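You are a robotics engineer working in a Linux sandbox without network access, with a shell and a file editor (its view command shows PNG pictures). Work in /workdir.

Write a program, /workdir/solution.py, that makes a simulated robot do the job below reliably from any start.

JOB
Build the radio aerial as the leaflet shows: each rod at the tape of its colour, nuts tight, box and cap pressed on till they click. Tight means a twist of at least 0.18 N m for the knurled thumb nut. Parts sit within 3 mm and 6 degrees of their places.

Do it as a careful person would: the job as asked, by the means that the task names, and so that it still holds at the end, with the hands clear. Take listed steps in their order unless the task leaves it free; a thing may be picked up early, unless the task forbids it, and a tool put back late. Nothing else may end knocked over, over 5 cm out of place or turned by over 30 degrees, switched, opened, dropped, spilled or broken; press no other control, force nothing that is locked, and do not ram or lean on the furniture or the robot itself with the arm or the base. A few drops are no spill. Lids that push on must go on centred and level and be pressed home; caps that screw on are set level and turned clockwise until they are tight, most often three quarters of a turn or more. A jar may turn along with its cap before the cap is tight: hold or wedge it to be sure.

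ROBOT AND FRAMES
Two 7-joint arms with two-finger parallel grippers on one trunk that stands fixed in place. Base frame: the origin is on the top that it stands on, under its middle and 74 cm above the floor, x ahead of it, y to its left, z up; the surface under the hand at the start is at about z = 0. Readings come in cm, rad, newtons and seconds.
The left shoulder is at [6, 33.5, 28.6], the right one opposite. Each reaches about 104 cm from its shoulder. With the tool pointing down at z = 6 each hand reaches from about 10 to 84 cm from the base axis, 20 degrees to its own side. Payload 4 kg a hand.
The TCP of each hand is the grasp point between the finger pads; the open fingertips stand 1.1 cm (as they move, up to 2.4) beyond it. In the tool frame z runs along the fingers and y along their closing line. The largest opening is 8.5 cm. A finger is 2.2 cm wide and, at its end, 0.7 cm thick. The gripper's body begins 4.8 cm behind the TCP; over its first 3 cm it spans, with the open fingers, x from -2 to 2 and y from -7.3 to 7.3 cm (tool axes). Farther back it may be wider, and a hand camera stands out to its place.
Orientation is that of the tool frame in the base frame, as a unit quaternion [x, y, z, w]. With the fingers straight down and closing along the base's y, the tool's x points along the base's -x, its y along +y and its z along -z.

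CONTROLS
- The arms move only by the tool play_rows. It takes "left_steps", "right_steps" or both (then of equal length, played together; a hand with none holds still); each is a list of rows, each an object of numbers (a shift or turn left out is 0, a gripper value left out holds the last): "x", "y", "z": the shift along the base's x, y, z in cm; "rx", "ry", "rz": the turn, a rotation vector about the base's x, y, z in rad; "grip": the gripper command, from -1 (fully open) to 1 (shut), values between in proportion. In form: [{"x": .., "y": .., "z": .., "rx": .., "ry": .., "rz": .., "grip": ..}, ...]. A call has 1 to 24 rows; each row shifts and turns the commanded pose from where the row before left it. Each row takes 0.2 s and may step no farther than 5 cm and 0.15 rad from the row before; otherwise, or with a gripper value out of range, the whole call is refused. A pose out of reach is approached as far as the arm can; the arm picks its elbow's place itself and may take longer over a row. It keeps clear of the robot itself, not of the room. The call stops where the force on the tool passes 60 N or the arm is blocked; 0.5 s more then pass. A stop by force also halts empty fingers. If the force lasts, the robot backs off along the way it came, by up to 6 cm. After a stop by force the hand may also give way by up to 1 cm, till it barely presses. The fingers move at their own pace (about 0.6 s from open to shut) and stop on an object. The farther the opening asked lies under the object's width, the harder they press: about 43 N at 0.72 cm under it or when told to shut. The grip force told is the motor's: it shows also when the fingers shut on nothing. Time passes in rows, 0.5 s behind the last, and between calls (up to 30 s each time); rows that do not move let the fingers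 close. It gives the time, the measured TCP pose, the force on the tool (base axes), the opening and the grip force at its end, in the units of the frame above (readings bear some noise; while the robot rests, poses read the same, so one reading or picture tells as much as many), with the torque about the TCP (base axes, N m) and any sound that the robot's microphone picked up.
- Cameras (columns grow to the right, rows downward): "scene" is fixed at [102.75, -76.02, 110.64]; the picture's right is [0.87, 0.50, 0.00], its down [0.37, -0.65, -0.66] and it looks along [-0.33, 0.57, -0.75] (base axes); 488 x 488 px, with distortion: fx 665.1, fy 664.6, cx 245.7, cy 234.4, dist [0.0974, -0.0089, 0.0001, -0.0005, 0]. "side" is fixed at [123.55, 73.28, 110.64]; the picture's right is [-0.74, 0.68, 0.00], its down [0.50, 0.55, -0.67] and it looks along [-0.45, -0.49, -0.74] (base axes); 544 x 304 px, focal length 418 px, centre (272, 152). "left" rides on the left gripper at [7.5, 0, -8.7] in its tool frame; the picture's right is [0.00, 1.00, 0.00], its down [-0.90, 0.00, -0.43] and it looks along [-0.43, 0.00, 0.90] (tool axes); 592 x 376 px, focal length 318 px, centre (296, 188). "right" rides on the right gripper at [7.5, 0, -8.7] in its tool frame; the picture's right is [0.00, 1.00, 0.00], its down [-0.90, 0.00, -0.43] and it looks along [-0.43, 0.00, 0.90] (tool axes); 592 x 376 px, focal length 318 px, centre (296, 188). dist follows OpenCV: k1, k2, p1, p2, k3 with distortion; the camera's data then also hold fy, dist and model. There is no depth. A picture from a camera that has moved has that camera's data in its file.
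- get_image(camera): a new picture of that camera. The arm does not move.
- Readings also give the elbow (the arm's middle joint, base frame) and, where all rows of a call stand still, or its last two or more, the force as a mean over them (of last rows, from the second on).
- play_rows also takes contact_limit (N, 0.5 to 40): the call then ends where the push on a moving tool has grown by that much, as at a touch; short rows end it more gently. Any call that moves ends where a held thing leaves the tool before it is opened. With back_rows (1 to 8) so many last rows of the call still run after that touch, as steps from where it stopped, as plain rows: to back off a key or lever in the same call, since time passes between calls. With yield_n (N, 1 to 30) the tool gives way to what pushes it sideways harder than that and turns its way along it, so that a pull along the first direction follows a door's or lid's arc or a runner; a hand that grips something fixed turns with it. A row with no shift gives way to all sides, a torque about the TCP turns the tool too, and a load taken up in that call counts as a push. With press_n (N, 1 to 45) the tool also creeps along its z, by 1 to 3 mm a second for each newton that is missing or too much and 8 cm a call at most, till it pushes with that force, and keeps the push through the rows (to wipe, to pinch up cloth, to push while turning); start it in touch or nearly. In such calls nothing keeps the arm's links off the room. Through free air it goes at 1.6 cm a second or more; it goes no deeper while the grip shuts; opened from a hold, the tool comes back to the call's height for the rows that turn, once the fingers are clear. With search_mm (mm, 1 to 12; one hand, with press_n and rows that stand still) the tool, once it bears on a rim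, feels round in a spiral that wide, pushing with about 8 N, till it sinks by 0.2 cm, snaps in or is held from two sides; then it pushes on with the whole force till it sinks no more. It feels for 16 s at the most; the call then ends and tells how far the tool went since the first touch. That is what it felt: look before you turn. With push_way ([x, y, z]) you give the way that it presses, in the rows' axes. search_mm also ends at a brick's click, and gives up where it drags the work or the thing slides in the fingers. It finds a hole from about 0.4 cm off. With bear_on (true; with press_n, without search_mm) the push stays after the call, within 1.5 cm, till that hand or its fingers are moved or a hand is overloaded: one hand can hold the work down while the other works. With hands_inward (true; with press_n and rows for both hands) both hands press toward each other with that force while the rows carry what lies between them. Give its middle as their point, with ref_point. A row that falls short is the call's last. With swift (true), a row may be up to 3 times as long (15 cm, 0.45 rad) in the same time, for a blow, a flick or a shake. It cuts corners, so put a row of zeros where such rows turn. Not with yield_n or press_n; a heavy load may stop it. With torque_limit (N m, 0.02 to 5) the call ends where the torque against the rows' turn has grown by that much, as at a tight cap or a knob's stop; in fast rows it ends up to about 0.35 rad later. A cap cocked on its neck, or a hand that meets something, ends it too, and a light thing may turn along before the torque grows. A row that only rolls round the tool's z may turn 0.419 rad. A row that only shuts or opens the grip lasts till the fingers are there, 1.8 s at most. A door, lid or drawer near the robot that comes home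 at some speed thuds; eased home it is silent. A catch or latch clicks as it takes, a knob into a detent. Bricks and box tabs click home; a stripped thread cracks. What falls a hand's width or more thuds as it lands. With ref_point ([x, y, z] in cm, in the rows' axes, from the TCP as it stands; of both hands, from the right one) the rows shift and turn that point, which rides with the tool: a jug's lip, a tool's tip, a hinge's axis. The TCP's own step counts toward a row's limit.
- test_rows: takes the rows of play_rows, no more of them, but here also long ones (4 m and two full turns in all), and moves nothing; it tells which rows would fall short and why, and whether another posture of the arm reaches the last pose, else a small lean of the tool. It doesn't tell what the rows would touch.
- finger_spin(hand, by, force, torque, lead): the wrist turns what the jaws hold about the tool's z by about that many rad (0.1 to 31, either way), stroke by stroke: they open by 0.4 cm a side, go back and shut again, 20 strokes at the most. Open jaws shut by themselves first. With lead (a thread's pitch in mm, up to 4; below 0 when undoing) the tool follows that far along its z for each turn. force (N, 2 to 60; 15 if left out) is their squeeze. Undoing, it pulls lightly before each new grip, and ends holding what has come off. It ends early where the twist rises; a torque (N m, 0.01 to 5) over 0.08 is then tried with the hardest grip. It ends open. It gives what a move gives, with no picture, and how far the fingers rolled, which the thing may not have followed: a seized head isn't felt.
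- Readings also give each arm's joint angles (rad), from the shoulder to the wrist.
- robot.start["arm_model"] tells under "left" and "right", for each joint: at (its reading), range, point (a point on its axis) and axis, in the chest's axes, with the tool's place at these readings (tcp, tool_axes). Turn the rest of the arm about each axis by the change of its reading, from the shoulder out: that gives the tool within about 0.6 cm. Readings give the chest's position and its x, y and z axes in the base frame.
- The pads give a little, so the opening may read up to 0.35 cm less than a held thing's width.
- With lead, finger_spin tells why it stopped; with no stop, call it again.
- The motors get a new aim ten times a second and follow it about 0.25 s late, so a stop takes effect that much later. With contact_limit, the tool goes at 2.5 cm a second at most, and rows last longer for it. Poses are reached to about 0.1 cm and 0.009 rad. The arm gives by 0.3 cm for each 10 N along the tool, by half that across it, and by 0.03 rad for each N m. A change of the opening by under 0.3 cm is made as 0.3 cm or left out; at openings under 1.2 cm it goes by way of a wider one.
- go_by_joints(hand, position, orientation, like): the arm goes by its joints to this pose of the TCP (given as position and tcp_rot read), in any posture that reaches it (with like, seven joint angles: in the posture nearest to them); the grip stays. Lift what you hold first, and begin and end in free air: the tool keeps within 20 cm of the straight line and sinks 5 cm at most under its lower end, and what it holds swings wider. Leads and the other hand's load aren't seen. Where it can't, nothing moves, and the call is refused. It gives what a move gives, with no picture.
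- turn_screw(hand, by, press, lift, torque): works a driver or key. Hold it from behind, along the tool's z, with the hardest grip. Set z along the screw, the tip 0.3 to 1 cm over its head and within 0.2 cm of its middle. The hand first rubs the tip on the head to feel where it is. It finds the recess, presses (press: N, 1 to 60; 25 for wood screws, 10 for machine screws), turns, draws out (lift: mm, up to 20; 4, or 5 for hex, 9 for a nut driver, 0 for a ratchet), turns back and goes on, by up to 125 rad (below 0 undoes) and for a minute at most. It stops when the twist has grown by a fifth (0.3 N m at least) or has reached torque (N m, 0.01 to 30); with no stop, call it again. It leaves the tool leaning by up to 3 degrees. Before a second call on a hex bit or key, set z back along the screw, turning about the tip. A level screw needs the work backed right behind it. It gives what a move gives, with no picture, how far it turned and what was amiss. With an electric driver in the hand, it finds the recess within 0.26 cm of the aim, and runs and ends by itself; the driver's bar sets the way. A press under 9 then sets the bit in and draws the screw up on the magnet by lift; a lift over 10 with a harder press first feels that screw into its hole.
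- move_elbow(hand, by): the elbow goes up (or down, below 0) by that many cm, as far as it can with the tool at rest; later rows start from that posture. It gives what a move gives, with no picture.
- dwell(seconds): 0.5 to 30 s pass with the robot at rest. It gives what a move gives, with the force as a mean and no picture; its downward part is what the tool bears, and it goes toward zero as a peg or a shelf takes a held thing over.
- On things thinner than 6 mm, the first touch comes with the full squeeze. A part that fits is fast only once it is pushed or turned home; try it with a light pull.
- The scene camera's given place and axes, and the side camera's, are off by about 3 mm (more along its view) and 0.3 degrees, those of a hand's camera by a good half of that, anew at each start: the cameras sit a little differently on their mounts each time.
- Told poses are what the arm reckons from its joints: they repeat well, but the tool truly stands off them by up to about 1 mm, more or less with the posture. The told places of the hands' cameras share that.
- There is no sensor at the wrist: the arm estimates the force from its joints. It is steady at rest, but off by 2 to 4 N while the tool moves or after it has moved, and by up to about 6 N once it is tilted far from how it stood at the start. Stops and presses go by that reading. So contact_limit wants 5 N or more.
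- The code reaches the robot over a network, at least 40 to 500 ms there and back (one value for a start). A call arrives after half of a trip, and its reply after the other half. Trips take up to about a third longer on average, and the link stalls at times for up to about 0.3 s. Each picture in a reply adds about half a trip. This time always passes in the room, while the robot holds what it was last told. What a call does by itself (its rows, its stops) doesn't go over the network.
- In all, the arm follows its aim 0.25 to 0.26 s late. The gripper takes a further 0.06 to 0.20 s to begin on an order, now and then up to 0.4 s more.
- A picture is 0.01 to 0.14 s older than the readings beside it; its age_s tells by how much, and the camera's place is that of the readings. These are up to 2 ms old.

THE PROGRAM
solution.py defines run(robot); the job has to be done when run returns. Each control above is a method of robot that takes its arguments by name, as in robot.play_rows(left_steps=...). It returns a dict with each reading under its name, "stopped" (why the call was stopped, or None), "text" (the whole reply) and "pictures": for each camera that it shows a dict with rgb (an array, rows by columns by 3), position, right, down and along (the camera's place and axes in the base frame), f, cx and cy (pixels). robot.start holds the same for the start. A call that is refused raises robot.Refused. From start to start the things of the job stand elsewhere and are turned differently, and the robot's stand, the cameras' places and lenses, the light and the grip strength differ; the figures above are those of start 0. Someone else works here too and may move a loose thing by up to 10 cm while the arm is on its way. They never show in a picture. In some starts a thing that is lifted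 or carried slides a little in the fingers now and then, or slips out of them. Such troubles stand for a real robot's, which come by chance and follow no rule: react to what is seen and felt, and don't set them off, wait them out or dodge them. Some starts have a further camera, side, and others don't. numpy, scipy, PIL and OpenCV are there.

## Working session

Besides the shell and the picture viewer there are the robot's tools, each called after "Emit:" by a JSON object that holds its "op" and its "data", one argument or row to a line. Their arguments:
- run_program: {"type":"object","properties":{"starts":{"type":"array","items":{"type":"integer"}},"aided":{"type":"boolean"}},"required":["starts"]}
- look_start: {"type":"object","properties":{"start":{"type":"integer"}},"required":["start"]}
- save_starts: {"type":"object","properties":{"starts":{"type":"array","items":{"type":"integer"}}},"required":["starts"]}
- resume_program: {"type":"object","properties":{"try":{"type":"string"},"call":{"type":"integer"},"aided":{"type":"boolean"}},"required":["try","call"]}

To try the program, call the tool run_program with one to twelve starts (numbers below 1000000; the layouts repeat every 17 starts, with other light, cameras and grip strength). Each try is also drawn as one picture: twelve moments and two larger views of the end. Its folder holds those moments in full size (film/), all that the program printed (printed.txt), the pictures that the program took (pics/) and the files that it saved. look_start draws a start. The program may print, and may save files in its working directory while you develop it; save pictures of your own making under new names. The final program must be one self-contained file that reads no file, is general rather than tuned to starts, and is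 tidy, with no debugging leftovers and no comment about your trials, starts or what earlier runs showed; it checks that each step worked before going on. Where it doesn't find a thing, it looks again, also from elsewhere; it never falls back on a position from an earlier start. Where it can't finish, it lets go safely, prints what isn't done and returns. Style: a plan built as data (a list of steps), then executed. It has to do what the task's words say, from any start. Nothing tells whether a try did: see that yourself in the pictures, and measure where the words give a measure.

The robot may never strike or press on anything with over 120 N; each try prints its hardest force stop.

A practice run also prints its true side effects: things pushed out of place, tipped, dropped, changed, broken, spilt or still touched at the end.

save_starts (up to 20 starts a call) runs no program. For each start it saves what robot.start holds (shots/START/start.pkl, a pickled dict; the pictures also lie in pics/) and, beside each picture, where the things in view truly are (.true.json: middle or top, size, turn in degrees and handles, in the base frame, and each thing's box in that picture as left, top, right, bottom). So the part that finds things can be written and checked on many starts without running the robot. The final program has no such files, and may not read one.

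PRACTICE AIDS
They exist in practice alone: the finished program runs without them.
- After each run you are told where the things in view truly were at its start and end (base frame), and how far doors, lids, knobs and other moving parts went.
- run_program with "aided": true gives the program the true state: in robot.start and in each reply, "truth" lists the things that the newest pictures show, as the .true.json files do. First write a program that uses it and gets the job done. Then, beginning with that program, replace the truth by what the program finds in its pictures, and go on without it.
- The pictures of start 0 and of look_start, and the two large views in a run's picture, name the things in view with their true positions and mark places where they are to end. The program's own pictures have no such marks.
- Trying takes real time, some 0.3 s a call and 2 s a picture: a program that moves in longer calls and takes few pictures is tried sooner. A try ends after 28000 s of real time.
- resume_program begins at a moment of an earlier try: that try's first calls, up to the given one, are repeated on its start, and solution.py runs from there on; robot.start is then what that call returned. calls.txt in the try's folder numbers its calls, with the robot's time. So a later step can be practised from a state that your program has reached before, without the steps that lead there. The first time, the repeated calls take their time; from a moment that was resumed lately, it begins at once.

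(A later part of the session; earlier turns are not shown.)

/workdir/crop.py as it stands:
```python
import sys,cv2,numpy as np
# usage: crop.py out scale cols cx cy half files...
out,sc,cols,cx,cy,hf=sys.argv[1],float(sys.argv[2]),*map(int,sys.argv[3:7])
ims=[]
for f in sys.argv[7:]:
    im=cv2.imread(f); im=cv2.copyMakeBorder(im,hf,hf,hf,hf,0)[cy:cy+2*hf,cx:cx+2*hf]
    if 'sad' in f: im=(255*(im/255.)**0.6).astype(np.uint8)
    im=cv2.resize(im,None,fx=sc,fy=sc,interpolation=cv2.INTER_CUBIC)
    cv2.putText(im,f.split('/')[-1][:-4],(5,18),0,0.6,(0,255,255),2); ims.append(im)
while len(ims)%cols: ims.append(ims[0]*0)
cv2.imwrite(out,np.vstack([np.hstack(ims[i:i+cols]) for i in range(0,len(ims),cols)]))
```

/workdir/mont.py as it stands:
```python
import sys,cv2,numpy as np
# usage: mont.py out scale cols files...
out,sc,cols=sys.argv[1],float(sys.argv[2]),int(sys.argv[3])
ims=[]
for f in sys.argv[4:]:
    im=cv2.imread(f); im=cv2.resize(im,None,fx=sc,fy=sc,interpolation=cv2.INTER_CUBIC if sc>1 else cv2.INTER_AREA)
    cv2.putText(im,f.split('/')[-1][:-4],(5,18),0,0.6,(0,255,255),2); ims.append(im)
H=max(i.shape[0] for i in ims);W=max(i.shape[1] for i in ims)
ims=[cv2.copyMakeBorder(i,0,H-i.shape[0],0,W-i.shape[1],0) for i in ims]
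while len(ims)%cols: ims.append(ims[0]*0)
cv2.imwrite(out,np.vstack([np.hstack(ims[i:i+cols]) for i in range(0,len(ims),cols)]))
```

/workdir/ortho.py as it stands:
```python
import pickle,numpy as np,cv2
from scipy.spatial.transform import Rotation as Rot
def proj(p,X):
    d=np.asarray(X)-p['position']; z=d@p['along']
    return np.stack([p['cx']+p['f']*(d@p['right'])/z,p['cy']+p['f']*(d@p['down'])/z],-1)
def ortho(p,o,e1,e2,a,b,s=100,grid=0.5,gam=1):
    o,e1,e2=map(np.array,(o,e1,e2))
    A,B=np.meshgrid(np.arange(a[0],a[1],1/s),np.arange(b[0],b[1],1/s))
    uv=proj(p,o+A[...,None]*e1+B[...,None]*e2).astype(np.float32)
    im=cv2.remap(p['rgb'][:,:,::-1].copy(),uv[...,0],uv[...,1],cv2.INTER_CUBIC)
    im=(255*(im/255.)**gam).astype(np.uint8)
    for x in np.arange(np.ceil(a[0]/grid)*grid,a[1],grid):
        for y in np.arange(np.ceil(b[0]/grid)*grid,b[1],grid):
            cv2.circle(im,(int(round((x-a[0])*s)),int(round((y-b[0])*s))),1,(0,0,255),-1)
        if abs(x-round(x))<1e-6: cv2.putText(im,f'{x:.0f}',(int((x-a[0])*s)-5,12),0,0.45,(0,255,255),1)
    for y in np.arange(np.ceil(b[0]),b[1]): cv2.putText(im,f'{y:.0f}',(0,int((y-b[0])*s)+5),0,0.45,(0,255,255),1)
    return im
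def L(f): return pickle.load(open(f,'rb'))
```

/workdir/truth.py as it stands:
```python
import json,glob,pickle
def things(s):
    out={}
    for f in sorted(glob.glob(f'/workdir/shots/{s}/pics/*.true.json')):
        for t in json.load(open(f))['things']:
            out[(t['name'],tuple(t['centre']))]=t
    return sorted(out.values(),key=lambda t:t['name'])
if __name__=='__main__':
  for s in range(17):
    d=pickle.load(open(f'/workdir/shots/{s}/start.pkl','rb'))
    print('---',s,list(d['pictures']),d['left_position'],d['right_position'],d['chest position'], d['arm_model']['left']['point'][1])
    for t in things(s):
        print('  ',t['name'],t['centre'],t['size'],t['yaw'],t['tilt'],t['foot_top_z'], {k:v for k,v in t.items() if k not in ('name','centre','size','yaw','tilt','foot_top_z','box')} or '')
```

View /workdir/start0/pics/000_scene.png

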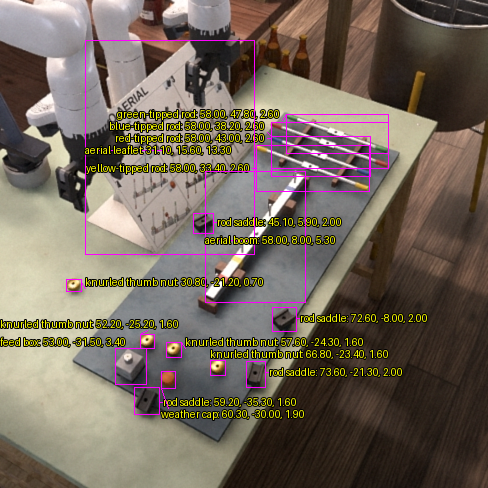

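```bash
cd /workdir; cat > ds.py <<'E'
import pickle,numpy as np,cv2
ST=[0,1,2,4,5,6,7,8,9,10,12,15]
def load(s): return pickle.load(open(f'/workdir/runs/009_start{s}/data.pkl','rb'))
def sheet(ims,out,cols,sc=1):
    ims=[cv2.resize(i,None,fx=sc,fy=sc,interpolation=cv2.INTER_CUBIC if sc>1 else cv2.INTER_AREA) for i in ims]
    H=max(i.shape[0] for i in ims);W=max(i.shape[1] for i in ims)
    ims=[cv2.copyMakeBorder(i,0,H-i.shape[0],0,W-i.shape[1],0) for i in ims]
    while len(ims)%cols: ims.append(ims[0]*0)
    cv2.imwrite(out,np.vstack([np.hstack(ims[i:i+cols]) for i in range(0,len(ims),cols)])[:,:,::-1])
E
python3 -c "
from ds import *
d=load(0)
print([(l['tag'],l['hand']) for l in d['log']])
sheet([l['pic']['rgb'] for l in d['log'][:12]],'view/a.png',3,0.85)
"; python3 truth.py | cut -c1-400 | head -60
```

```text
[('survey', 'left'), ('survey', 'left'), ('boom', 'left'), ('boom', 'left'), ('rack', 'left'), ('survey', 'right'), ('survey', 'right'), ('survey', 'right'), ('boom', 'right'), ('boom', 'right'), ('part', 'right'), ('part', 'right'), ('part', 'right'), ('part', 'right'), ('part', 'right'), ('part', 'right'), ('part', 'right'), ('part', 'right'), ('part', 'right'), ('part', 'right'), ('part', 'right'), ('part', 'right'), ('part', 'right'), ('part', 'right'), ('part', 'right'), ('part', 'right')]
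--- 0 ['scene', 'right', 'left', 'side'] [43.82, 13.98, 32.15] [41.93, -18.92, 31.93] [-0.01, 0.01, 28.58] [5.97, 33.54, 0.0]
   aerial boom [58.0, 8.0, 5.3] [40.0, 2.0, 5.6] 90.0 0 [2.5, 8.1] 
   aerial leaflet [31.1, 15.6, 13.3] [42.0, 19.3, 26.5] 89.0 0 [0.0, 26.5] 
   blue-tipped rod [58.0, 38.2, 2.6] [1.4, 26.0, 1.1] 90.0 15 [1.9, 3.3] 
   feed box [53.0, -31.5, 3.4] [4.0, 3.6, 5.0] 90.0 0 [0.9, 5.9] 
   green-tipped rod [58.0, 47.8, 2.6] [1.4, 27.4, 1.1] 90.0 15 [1.9, 3.3] 
   knurled thumb nut [66.8, -23.4, 1.6] [2.7, 2.7, 1.4] 2.0 0 [0.9, 2.3] 
   knurled thumb nut [57.6, -24.3, 1.6] [2.7, 2.7, 1.4] 46.0 0 [0.9, 2.3] 
   knurled thumb nut [52.2, -25.2, 1.6] [2.7, 2.7, 1.4] -89.0 0 [0.9, 2.3] 
   knurled thumb nut [30.8, -21.2, 0.7] [2.7, 2.7, 1.4] -47.0 0 [0.0, 1.4] 
   red-tipped rod [58.0, 43.0, 2.6] [1.4, 31.4, 1.1] 90.0 15 [1.9, 3.3] 
   rod saddle [72.6, -8.0, 2.0] [2.6, 3.6, 2.2] -23.0 0 [0.9, 3.1] 
   rod saddle [59.2, -35.3, 1.6] [2.6, 3.6, 2.2] -174.0 17 [0.0, 3.2] 
   rod saddle [73.6, -21.3, 2.0] [2.6, 3.6, 2.2] 15.0 0 [0.9, 3.1] 
   rod saddle [45.1, 5.9, 2.0] [2.6, 3.6, 2.2] -22.0 0 [0.9, 3.1] 
   weather cap [60.3, -30.0, 1.9] [2.4, 2.4, 1.9] -145.0 0 [0.9, 2.8] 
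   yellow-tipped rod [58.0, 33.4, 2.6] [1.4, 29.4, 1.1] 90.0 15 [1.9, 3.3] 
--- 1 ['scene', 'right', 'left', 'side'] [45.76, -3.89, 37.72] [50.73, -48.58, 30.35] [-0.0, -0.01, 28.57] [6.36, 33.4, 0.0]
   aerial boom [53.7, -7.1, 5.3] [40.0, 2.0, 5.6] 45.0 0 [2.5, 8.1] 
   aerial leaflet [35.7, 15.9, 13.3] [42.0, 19.3, 26.5] 46.0 0 [0.0, 26.5] 
   blue-tipped rod [75.1, 14.3, 2.6] [1.4, 26.0, 1.1] 45.0 15 [1.9, 3.3] 
   feed box [24.2, -36.1, 2.7] [4.0, 3.6, 5.0] -147.0 90 [0.9, 4.5] 
   green-tipped rod [81.9, 21.1, 2.6] [1.4, 27.4, 1.1] 45.0 15 [1.9, 3.3] 
   knurled thumb nut [44.8, -26.9, 1.6] [2.7, 2.7, 1.4] -4.0 0 [0.9, 2.3] 
   knurled thumb nut [33.4, -35.7, 1.6] [2.7, 2.7, 1.4] 161.0 0 [0.9, 2.3] 
   knurled thumb nut [33.7, -27.6, 1.6] [2.7, 2.7, 1.4] -15.0 0 [0.9, 2.3] 
   knurled thumb nut [18.7, -20.4, 1.6] [2.7, 2.7, 1.4] 160.0 0 [0.9, 2.3] 
   red-tipped rod [78.5, 17.7, 2.6] [1.4, 31.4, 1.1] 45.0 15 [1.9, 3.3] 
   rod saddle [39.8, -29.5, 2.0] [2.6, 3.6, 2.2] 28.0 0 [0.9, 3.1] 
   rod saddle [40.9, -11.5, 2.0] [2.6, 3.6, 2.2] 174.0 0 [0.9, 3.1] 
   rod saddle [35.0, -43.6, 2.0] [2.6, 3.6, 2.2] 26.0 0 [0.9, 3.1] 
   rod saddle [21.4, -15.8, 1.6] [2.6, 3.6, 2.2] 16.0 17 [0.0, 3.2] 
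   weather cap [29.3, -38.5, 1.9] [2.4, 2.4, 1.9] 45.0 0 [0.9, 2.8] 
   yellow-tipped rod [71.7, 10.9, 2.6] [1.4, 29.4, 1.1] 45.0 15 [1.9, 3.3] 
--- 2 ['scene', 'right', 'left', 'side'] [48.85, 23.83, 28.95] [43.43, -15.18, 30.39] [0.0, -0.01, 28.59] [5.73, 33.47, 0.0]
   aerial boom [58.0, 18.0, 5.3] [40.0, 2.0, 5.6] 90.0 0 [2.5, 8.1] 
   aerial leaflet [28.2, 24.4, 13.3] [42.0, 19.3, 26.5] 92.0 0 [0.0, 26.5] 
   blue-tipped rod [58.0, 48.2, 2.6] [1.4, 26.0, 1.1] 90.0 15 [1.9, 3.3] 
   feed box [53.3, -20.5, 2.7] [4.0, 3.6, 5.0] -80.0 90 [0.9, 4.5] 
   green-tipped rod [58.0, 57.8, 2.6] [1.4, 27.4, 1.1] 90.0 15 [1.9, 3.3] 
   knurled thumb nut [70.0, -9.2, 1.6] [2.7, 2.7, 1.4] 64.0 0 [0.9, 2.3] 
   knurled thumb nut [61.5, -15.5, 1.6] [2.7, 2.7, 1.4] 90.0 0 [0.9, 2.3] 
   knurled thumb nut [53.7, -11.4, 1.6] [2.7, 2.7, 1.4] -7.0 0 [0.9, 2.3] 
   knurled thumb nut [36.4, -13.7, 0.7] [2.7, 2.7, 1.4] -113.0 0 [0.0, 1.4] 
   red-tipped rod [58.0, 53.0, 2.6] [1.4, 31.4, 1.1] 90.0 15 [1.9, 3.3] 
   rod saddle [61.5, -10.1, 2.0] [2.6, 3.6, 2.2] 120.0 0 [0.9, 3.1] 
   rod saddle [67.8, 3.0, 2.0] [2.6, 3.6, 2.2] 69.0 0 [0.9, 3.1] 
   rod saddle [73.6, 3.3, 1.6] [2.6, 3.6, 2.2] 99.0 17 [0.0, 3.2] 
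   rod saddle [50.6, -3.5, 2.0] [2.6, 3.6, 2.2] 92.0 0 [0.9, 3.1] 
   weather cap [65.6, -21.6, 1.9] [2.4, 2.4, 1.9] 45.0 0 [0.9, 2.8] 
   yellow-tipped rod [58.0, 43.4, 2.6] [1.4, 29.4, 1.1] 90.0 15 [1.9, 3.3] 
--- 3 ['scene', 'right', 'left', 'side'] [45.69, 5.27, 37.67] [42.38, -34.13, 28.29] [-0.01, -0.0, 28.58] [6.26, 33.47, 0.0]
   aerial board [48.0, 3.0, 2.1] [86.0, 32.0, 4.1] 90.0 0 [0.0, 4.1] 
   aerial boom [48.0, 3.0, 5.3] [40.0, 2.0, 5.6] 90.0 0 [2.5, 8.1] 
   blue-tipped rod [48.0, 33.2, 2.6] [1.4, 26.0, 1.1] 90.0 15 [1.9, 3.3] 
   feed box [43.0, -36.5, 3.4] [4.0, 3.6, 5.0] 90.0 0 [0.9, 5.9] 
   green-tipped rod [48.0, 42.8, 2.6] [1.4, 27.4, 1.1] 90.0 15 [1.9, 3.3] 
   knurled thumb nut [57.1, -30.9, 1.6] [2.7, 2.7, 1.4] -143.0 0 [0.9, 2.3] 
   knurled thumb nut [54.5, -19.4, 1.6] [2.7, 2.7, 1.4] -87.0 0 [0.9, 2.3] 
   knurled thumb nut [44.5, -30.5, 1.6] [2.7, 2.7, 1.4] 90.0 0 [0.9, 2.3] 
```

View /workdir/view/a.png

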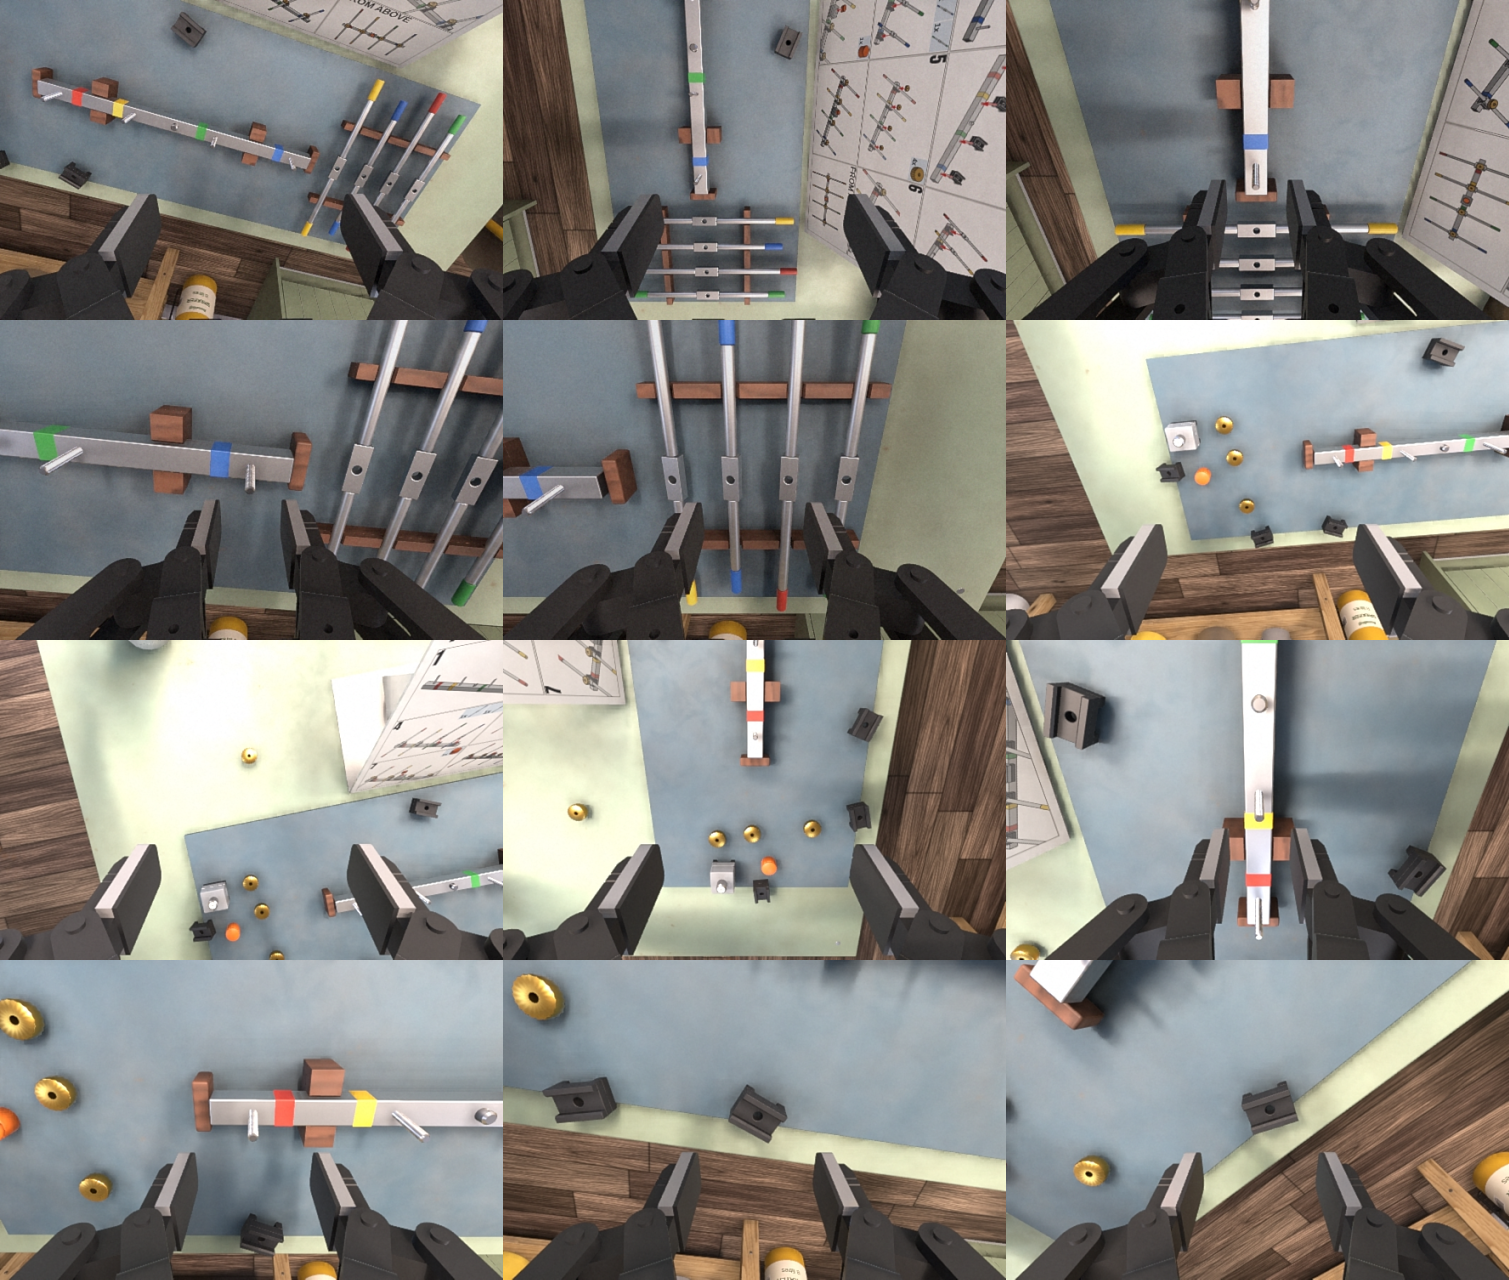

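```bash
cd /workdir; python3 -c "
from ds import *
sheet([load(s)['log'][5]['pic']['rgb'] for s in ST],'view/a.png',3,0.85)
import pickle
sheet([pickle.load(open(f'shots/{s}/start.pkl','rb'))['pictures']['scene']['rgb'] for s in range(17)],'view/b.png',6,0.55)
"
```

```text
(no output)
```

View /workdir/view/a.png

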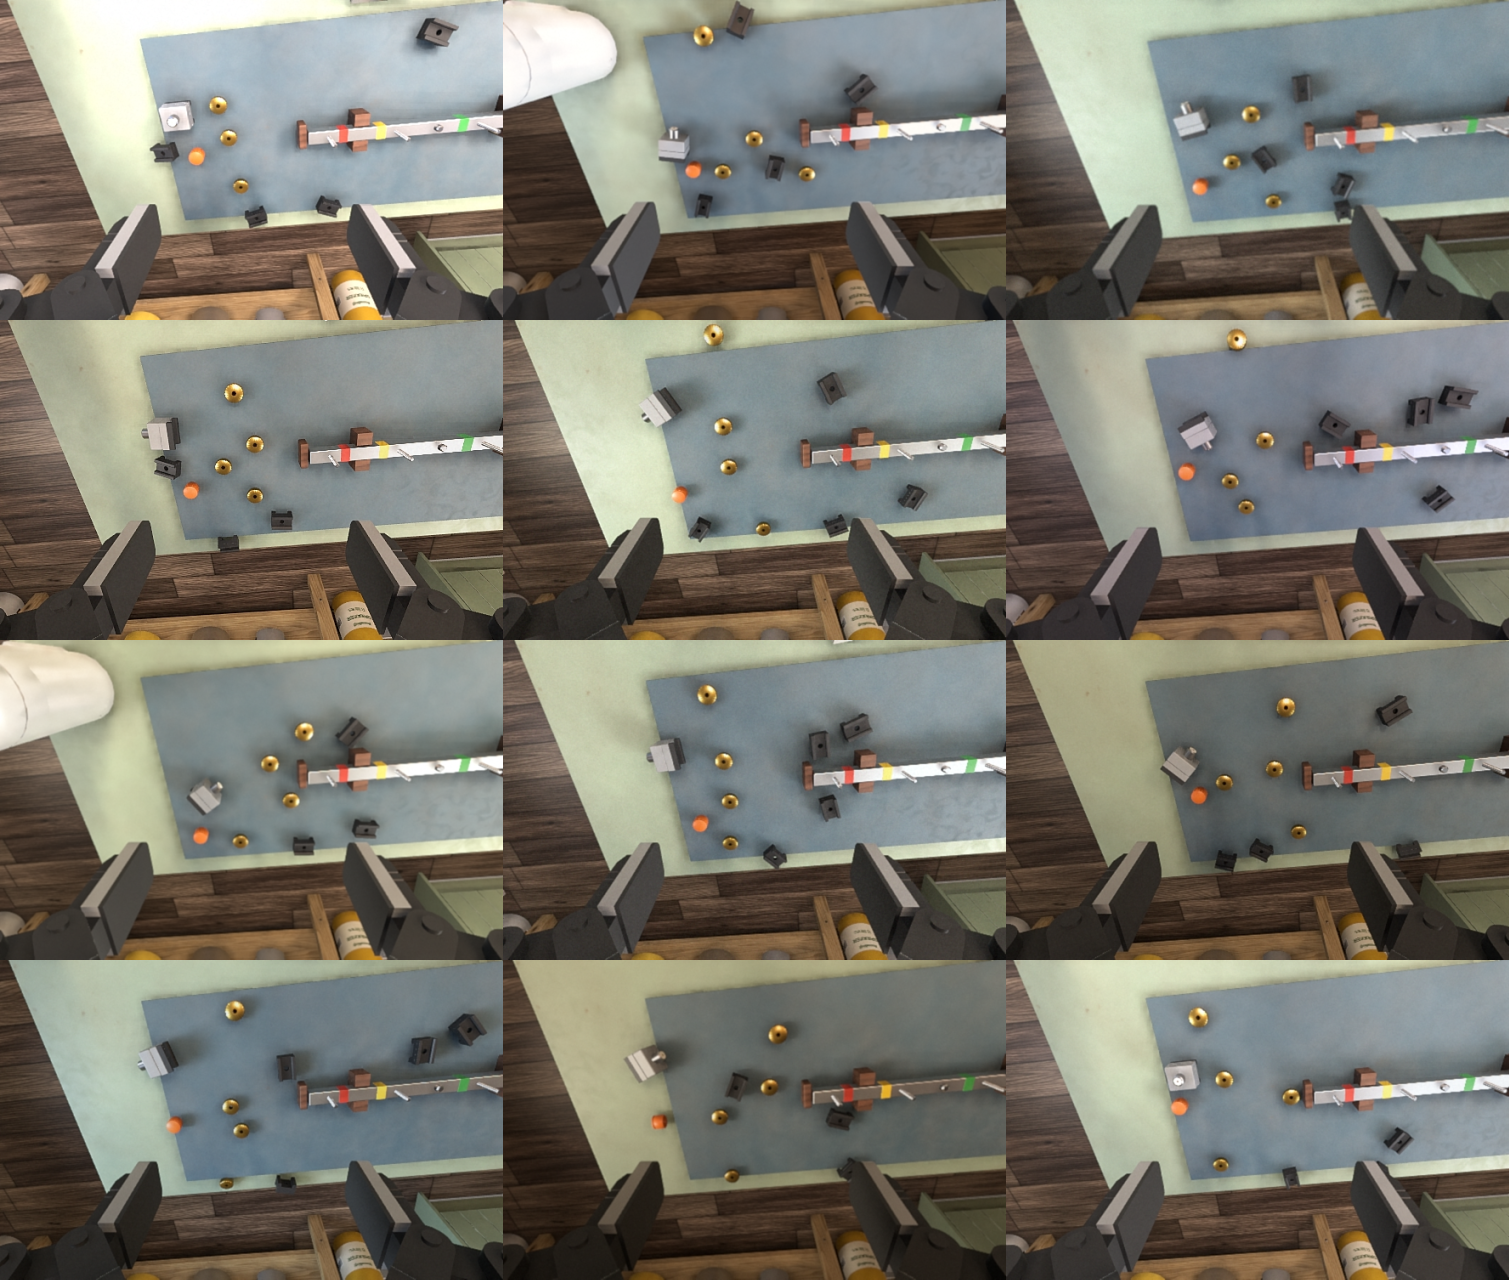

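View /workdir/view/b.png

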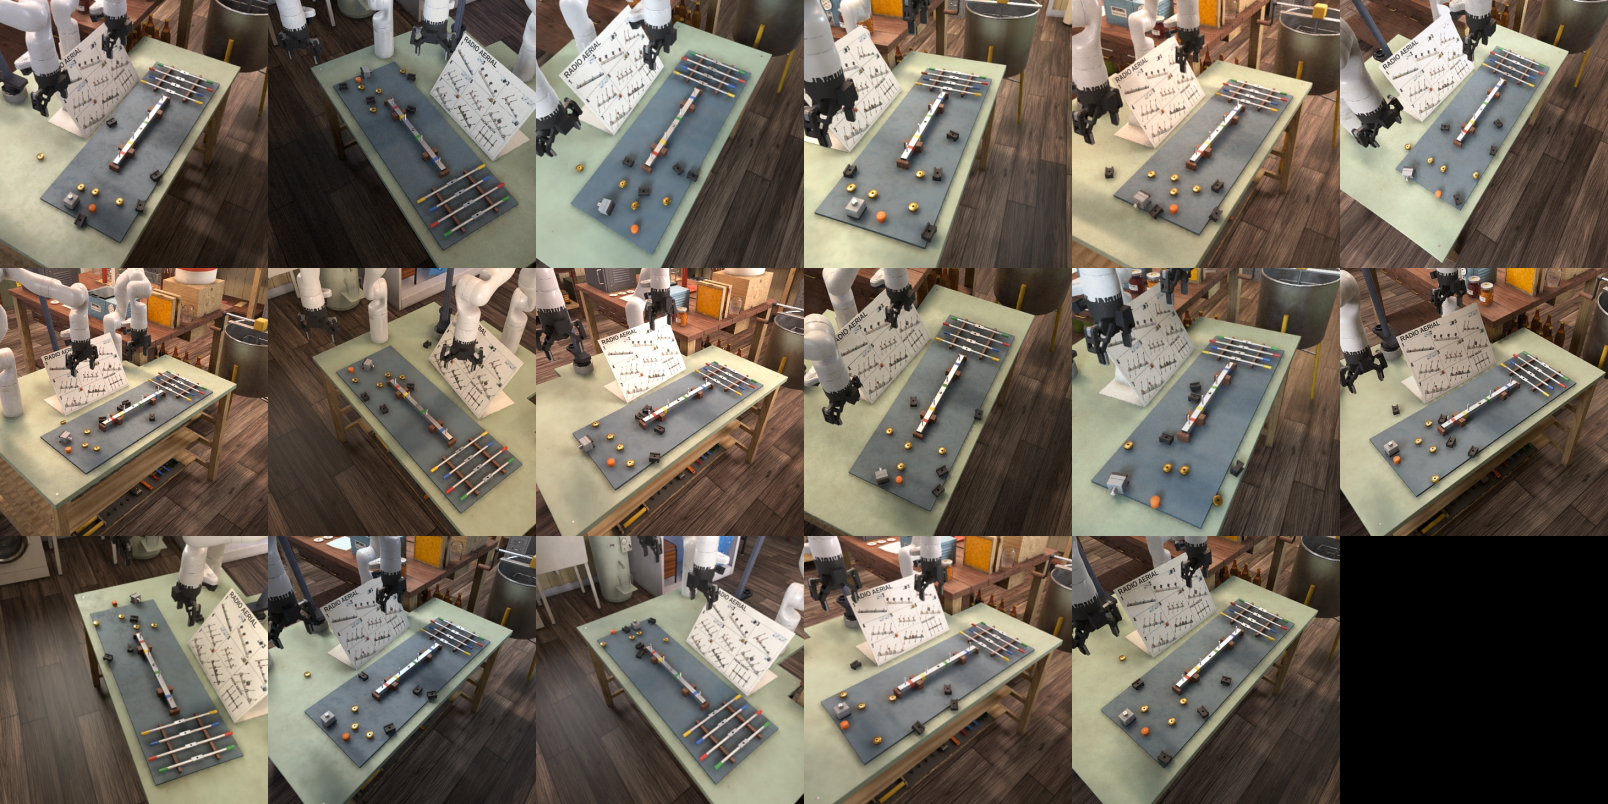

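```bash
cd /workdir; cat > t1.py <<'E'
from ds import *
from ortho import proj
import sys
def crops(kind,n,half=48):
    out=[]
    for s in ST:
        ls=[l for l in load(s)['log'] if l['tag']=='part' and kind in l['part']['name']]
        ls.sort(key=lambda l:-l['part']['tilt'])
        for l in ls[:n]:
            c=proj(l['pic'],l['part']['centre']).round().astype(int)
            im=cv2.copyMakeBorder(l['pic']['rgb'],300,300,300,300,0)[c[1]+300-half:c[1]+300+half,c[0]+300-half:c[0]+300+half]
            out.append(im)
    return out
sheet(crops('saddle',2,44)+crops('box',2,60)[::1],'view/a.png',8,1.6)
sheet(crops('nut',1,32)+crops('cap',1,32),'view/b.png',8,2.5)
d=load(0)
for h in('left','right'): print([(j['range'],j['at']) for j in d['start']['arm_model'][h]['joints']] if 'joints' in d['start']['arm_model'][h] else d['start']['arm_model'][h])
E
python3 t1.py
```

```text
{'at': [-0.05376, 0.36285, -0.74648, 1.4673, 0.24679, 1.40691, 2.44241], 'range': [[-3.05433, 3.05433], [-2.19911, 2.19911], [-3.05433, 3.05433], [0.03491, 2.53073], [-3.05433, 3.05433], [-2.04204, 2.04204], [-3.05433, 3.05433]], 'point': [[6.0, 33.0, -12.83], [5.97, 33.54, 0.0], [13.39, 34.57, 19.67], [20.47, 34.49, 39.49], [35.82, 20.75, 36.26], [43.8, 14.0, 34.53], [43.8, 13.98, 17.79]], 'axis': [[0.0, 0.0, -1.0], [-0.0537, 0.9986, 0.0], [0.3544, 0.0191, 0.9349], [0.5944, 0.7672, -0.241], [0.7546, -0.6357, -0.1626], [0.6443, 0.7648, 0.0], [0.0004, -0.0004, -1.0]], 'slides': [False, False, False, False, False, False, False], 'tcp': [43.8, 13.97, 3.58], 'tool_axes': [[-1.0, 0.001, -0.0004], [0.001, 1.0, -0.0004], [0.0004, -0.0004, -1.0]]}
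{'at': [-0.26808, 0.28431, -0.83863, 1.58616, 0.2145, 1.36607, 2.54626], 'range': [[-3.05433, 3.05433], [-2.19911, 2.19911], [-3.05433, 3.05433], [0.03491, 2.53073], [-3.05433, 3.05433], [-2.04204, 2.04204], [-3.05433, 3.05433]], 'point': [[6.0, -33.0, -12.83], [5.86, -33.52, 0.0], [11.38, -35.7, 20.2], [16.75, -36.73, 40.52], [33.33, -24.77, 36.44], [41.92, -18.95, 34.3], [41.92, -18.92, 17.55]], 'axis': [[0.0, 0.0, 1.0], [0.2649, 0.9643, 0.0], [-0.2705, 0.0743, -0.9598], [-0.5113, 0.8337, 0.2087], [-0.8115, -0.5483, 0.2022], [-0.5598, 0.8286, 0.0003], [-0.0008, -0.0008, 1.0]], 'slides': [False, False, False, False, False, False, False], 'tcp': [41.93, -18.91, 3.35], 'tool_axes': [[-1.0, 0.0011, -0.0008], [0.0011, 1.0, 0.0008], [0.0008, 0.0008, -1.0]]}
```

View /workdir/view/a.png

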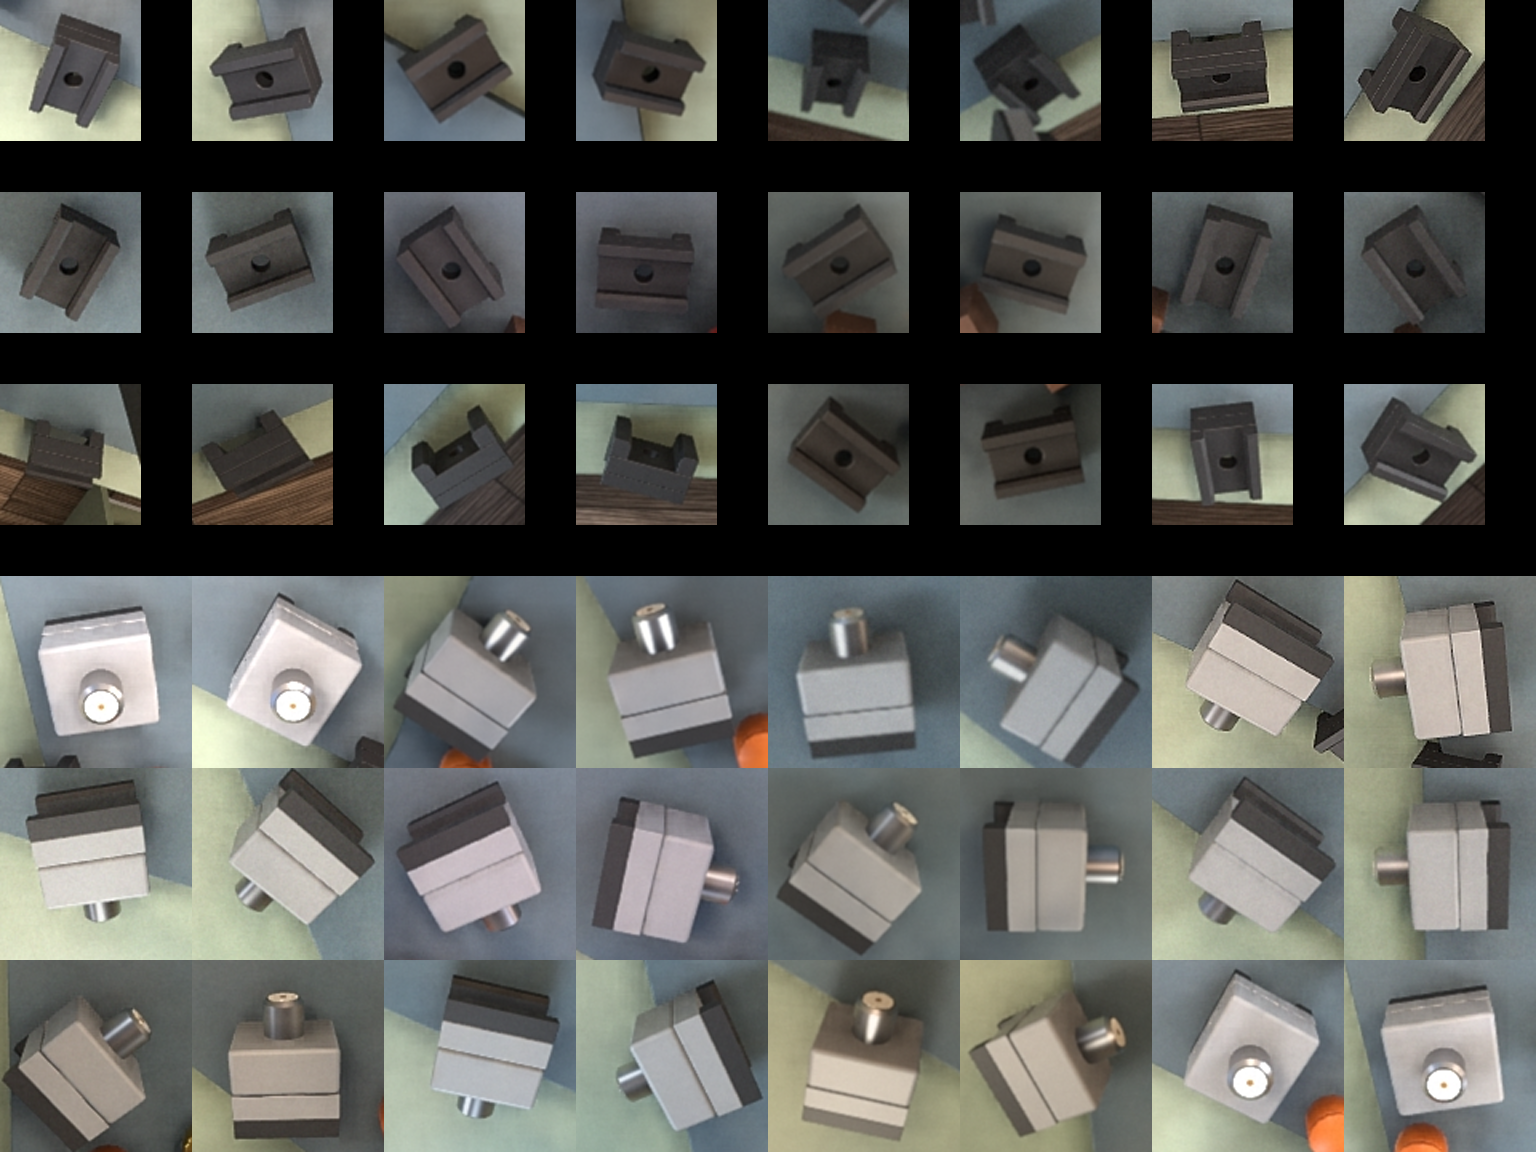

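View /workdir/view/b.png

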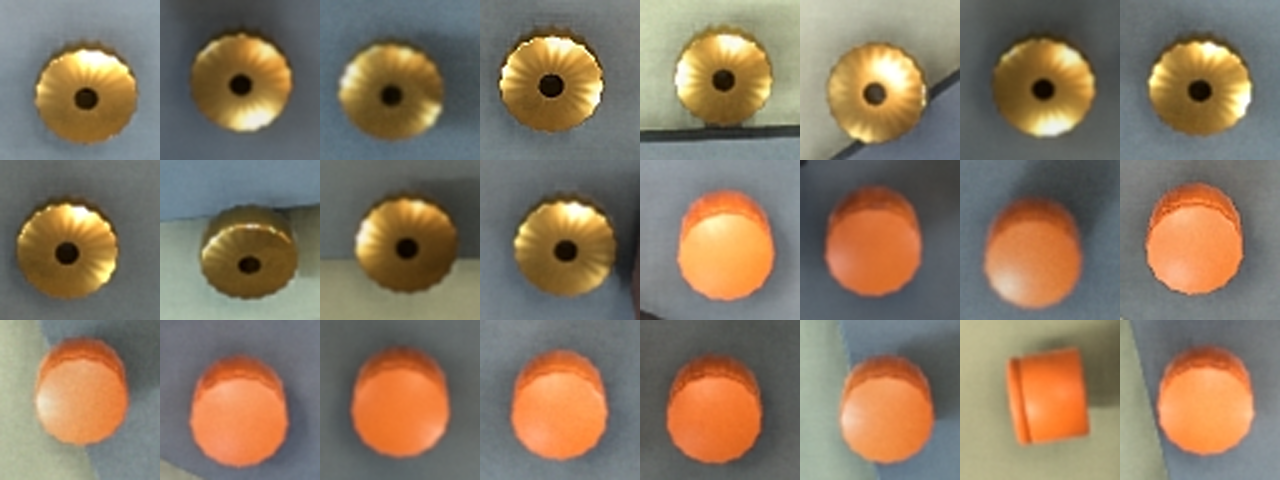

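```bash
cd /workdir; python3 crop.py view/a.png 1.6 4 296 250 120 runs/006_start0/s0.png runs/006_start0/s2.png runs/006_start0/r0.png runs/006_start0/r2.png runs/006_start0/n0.png runs/006_start0/n3.png runs/007_start0/b0.png runs/007_start0/c0.png; python3 mont.py view/b.png 1.2 2 runs/005_start0/hand0.png runs/005_start0/hand1.png runs/005_start0/own8.5.png runs/005_start0/own2.7.png
```

```text
(no output)
```

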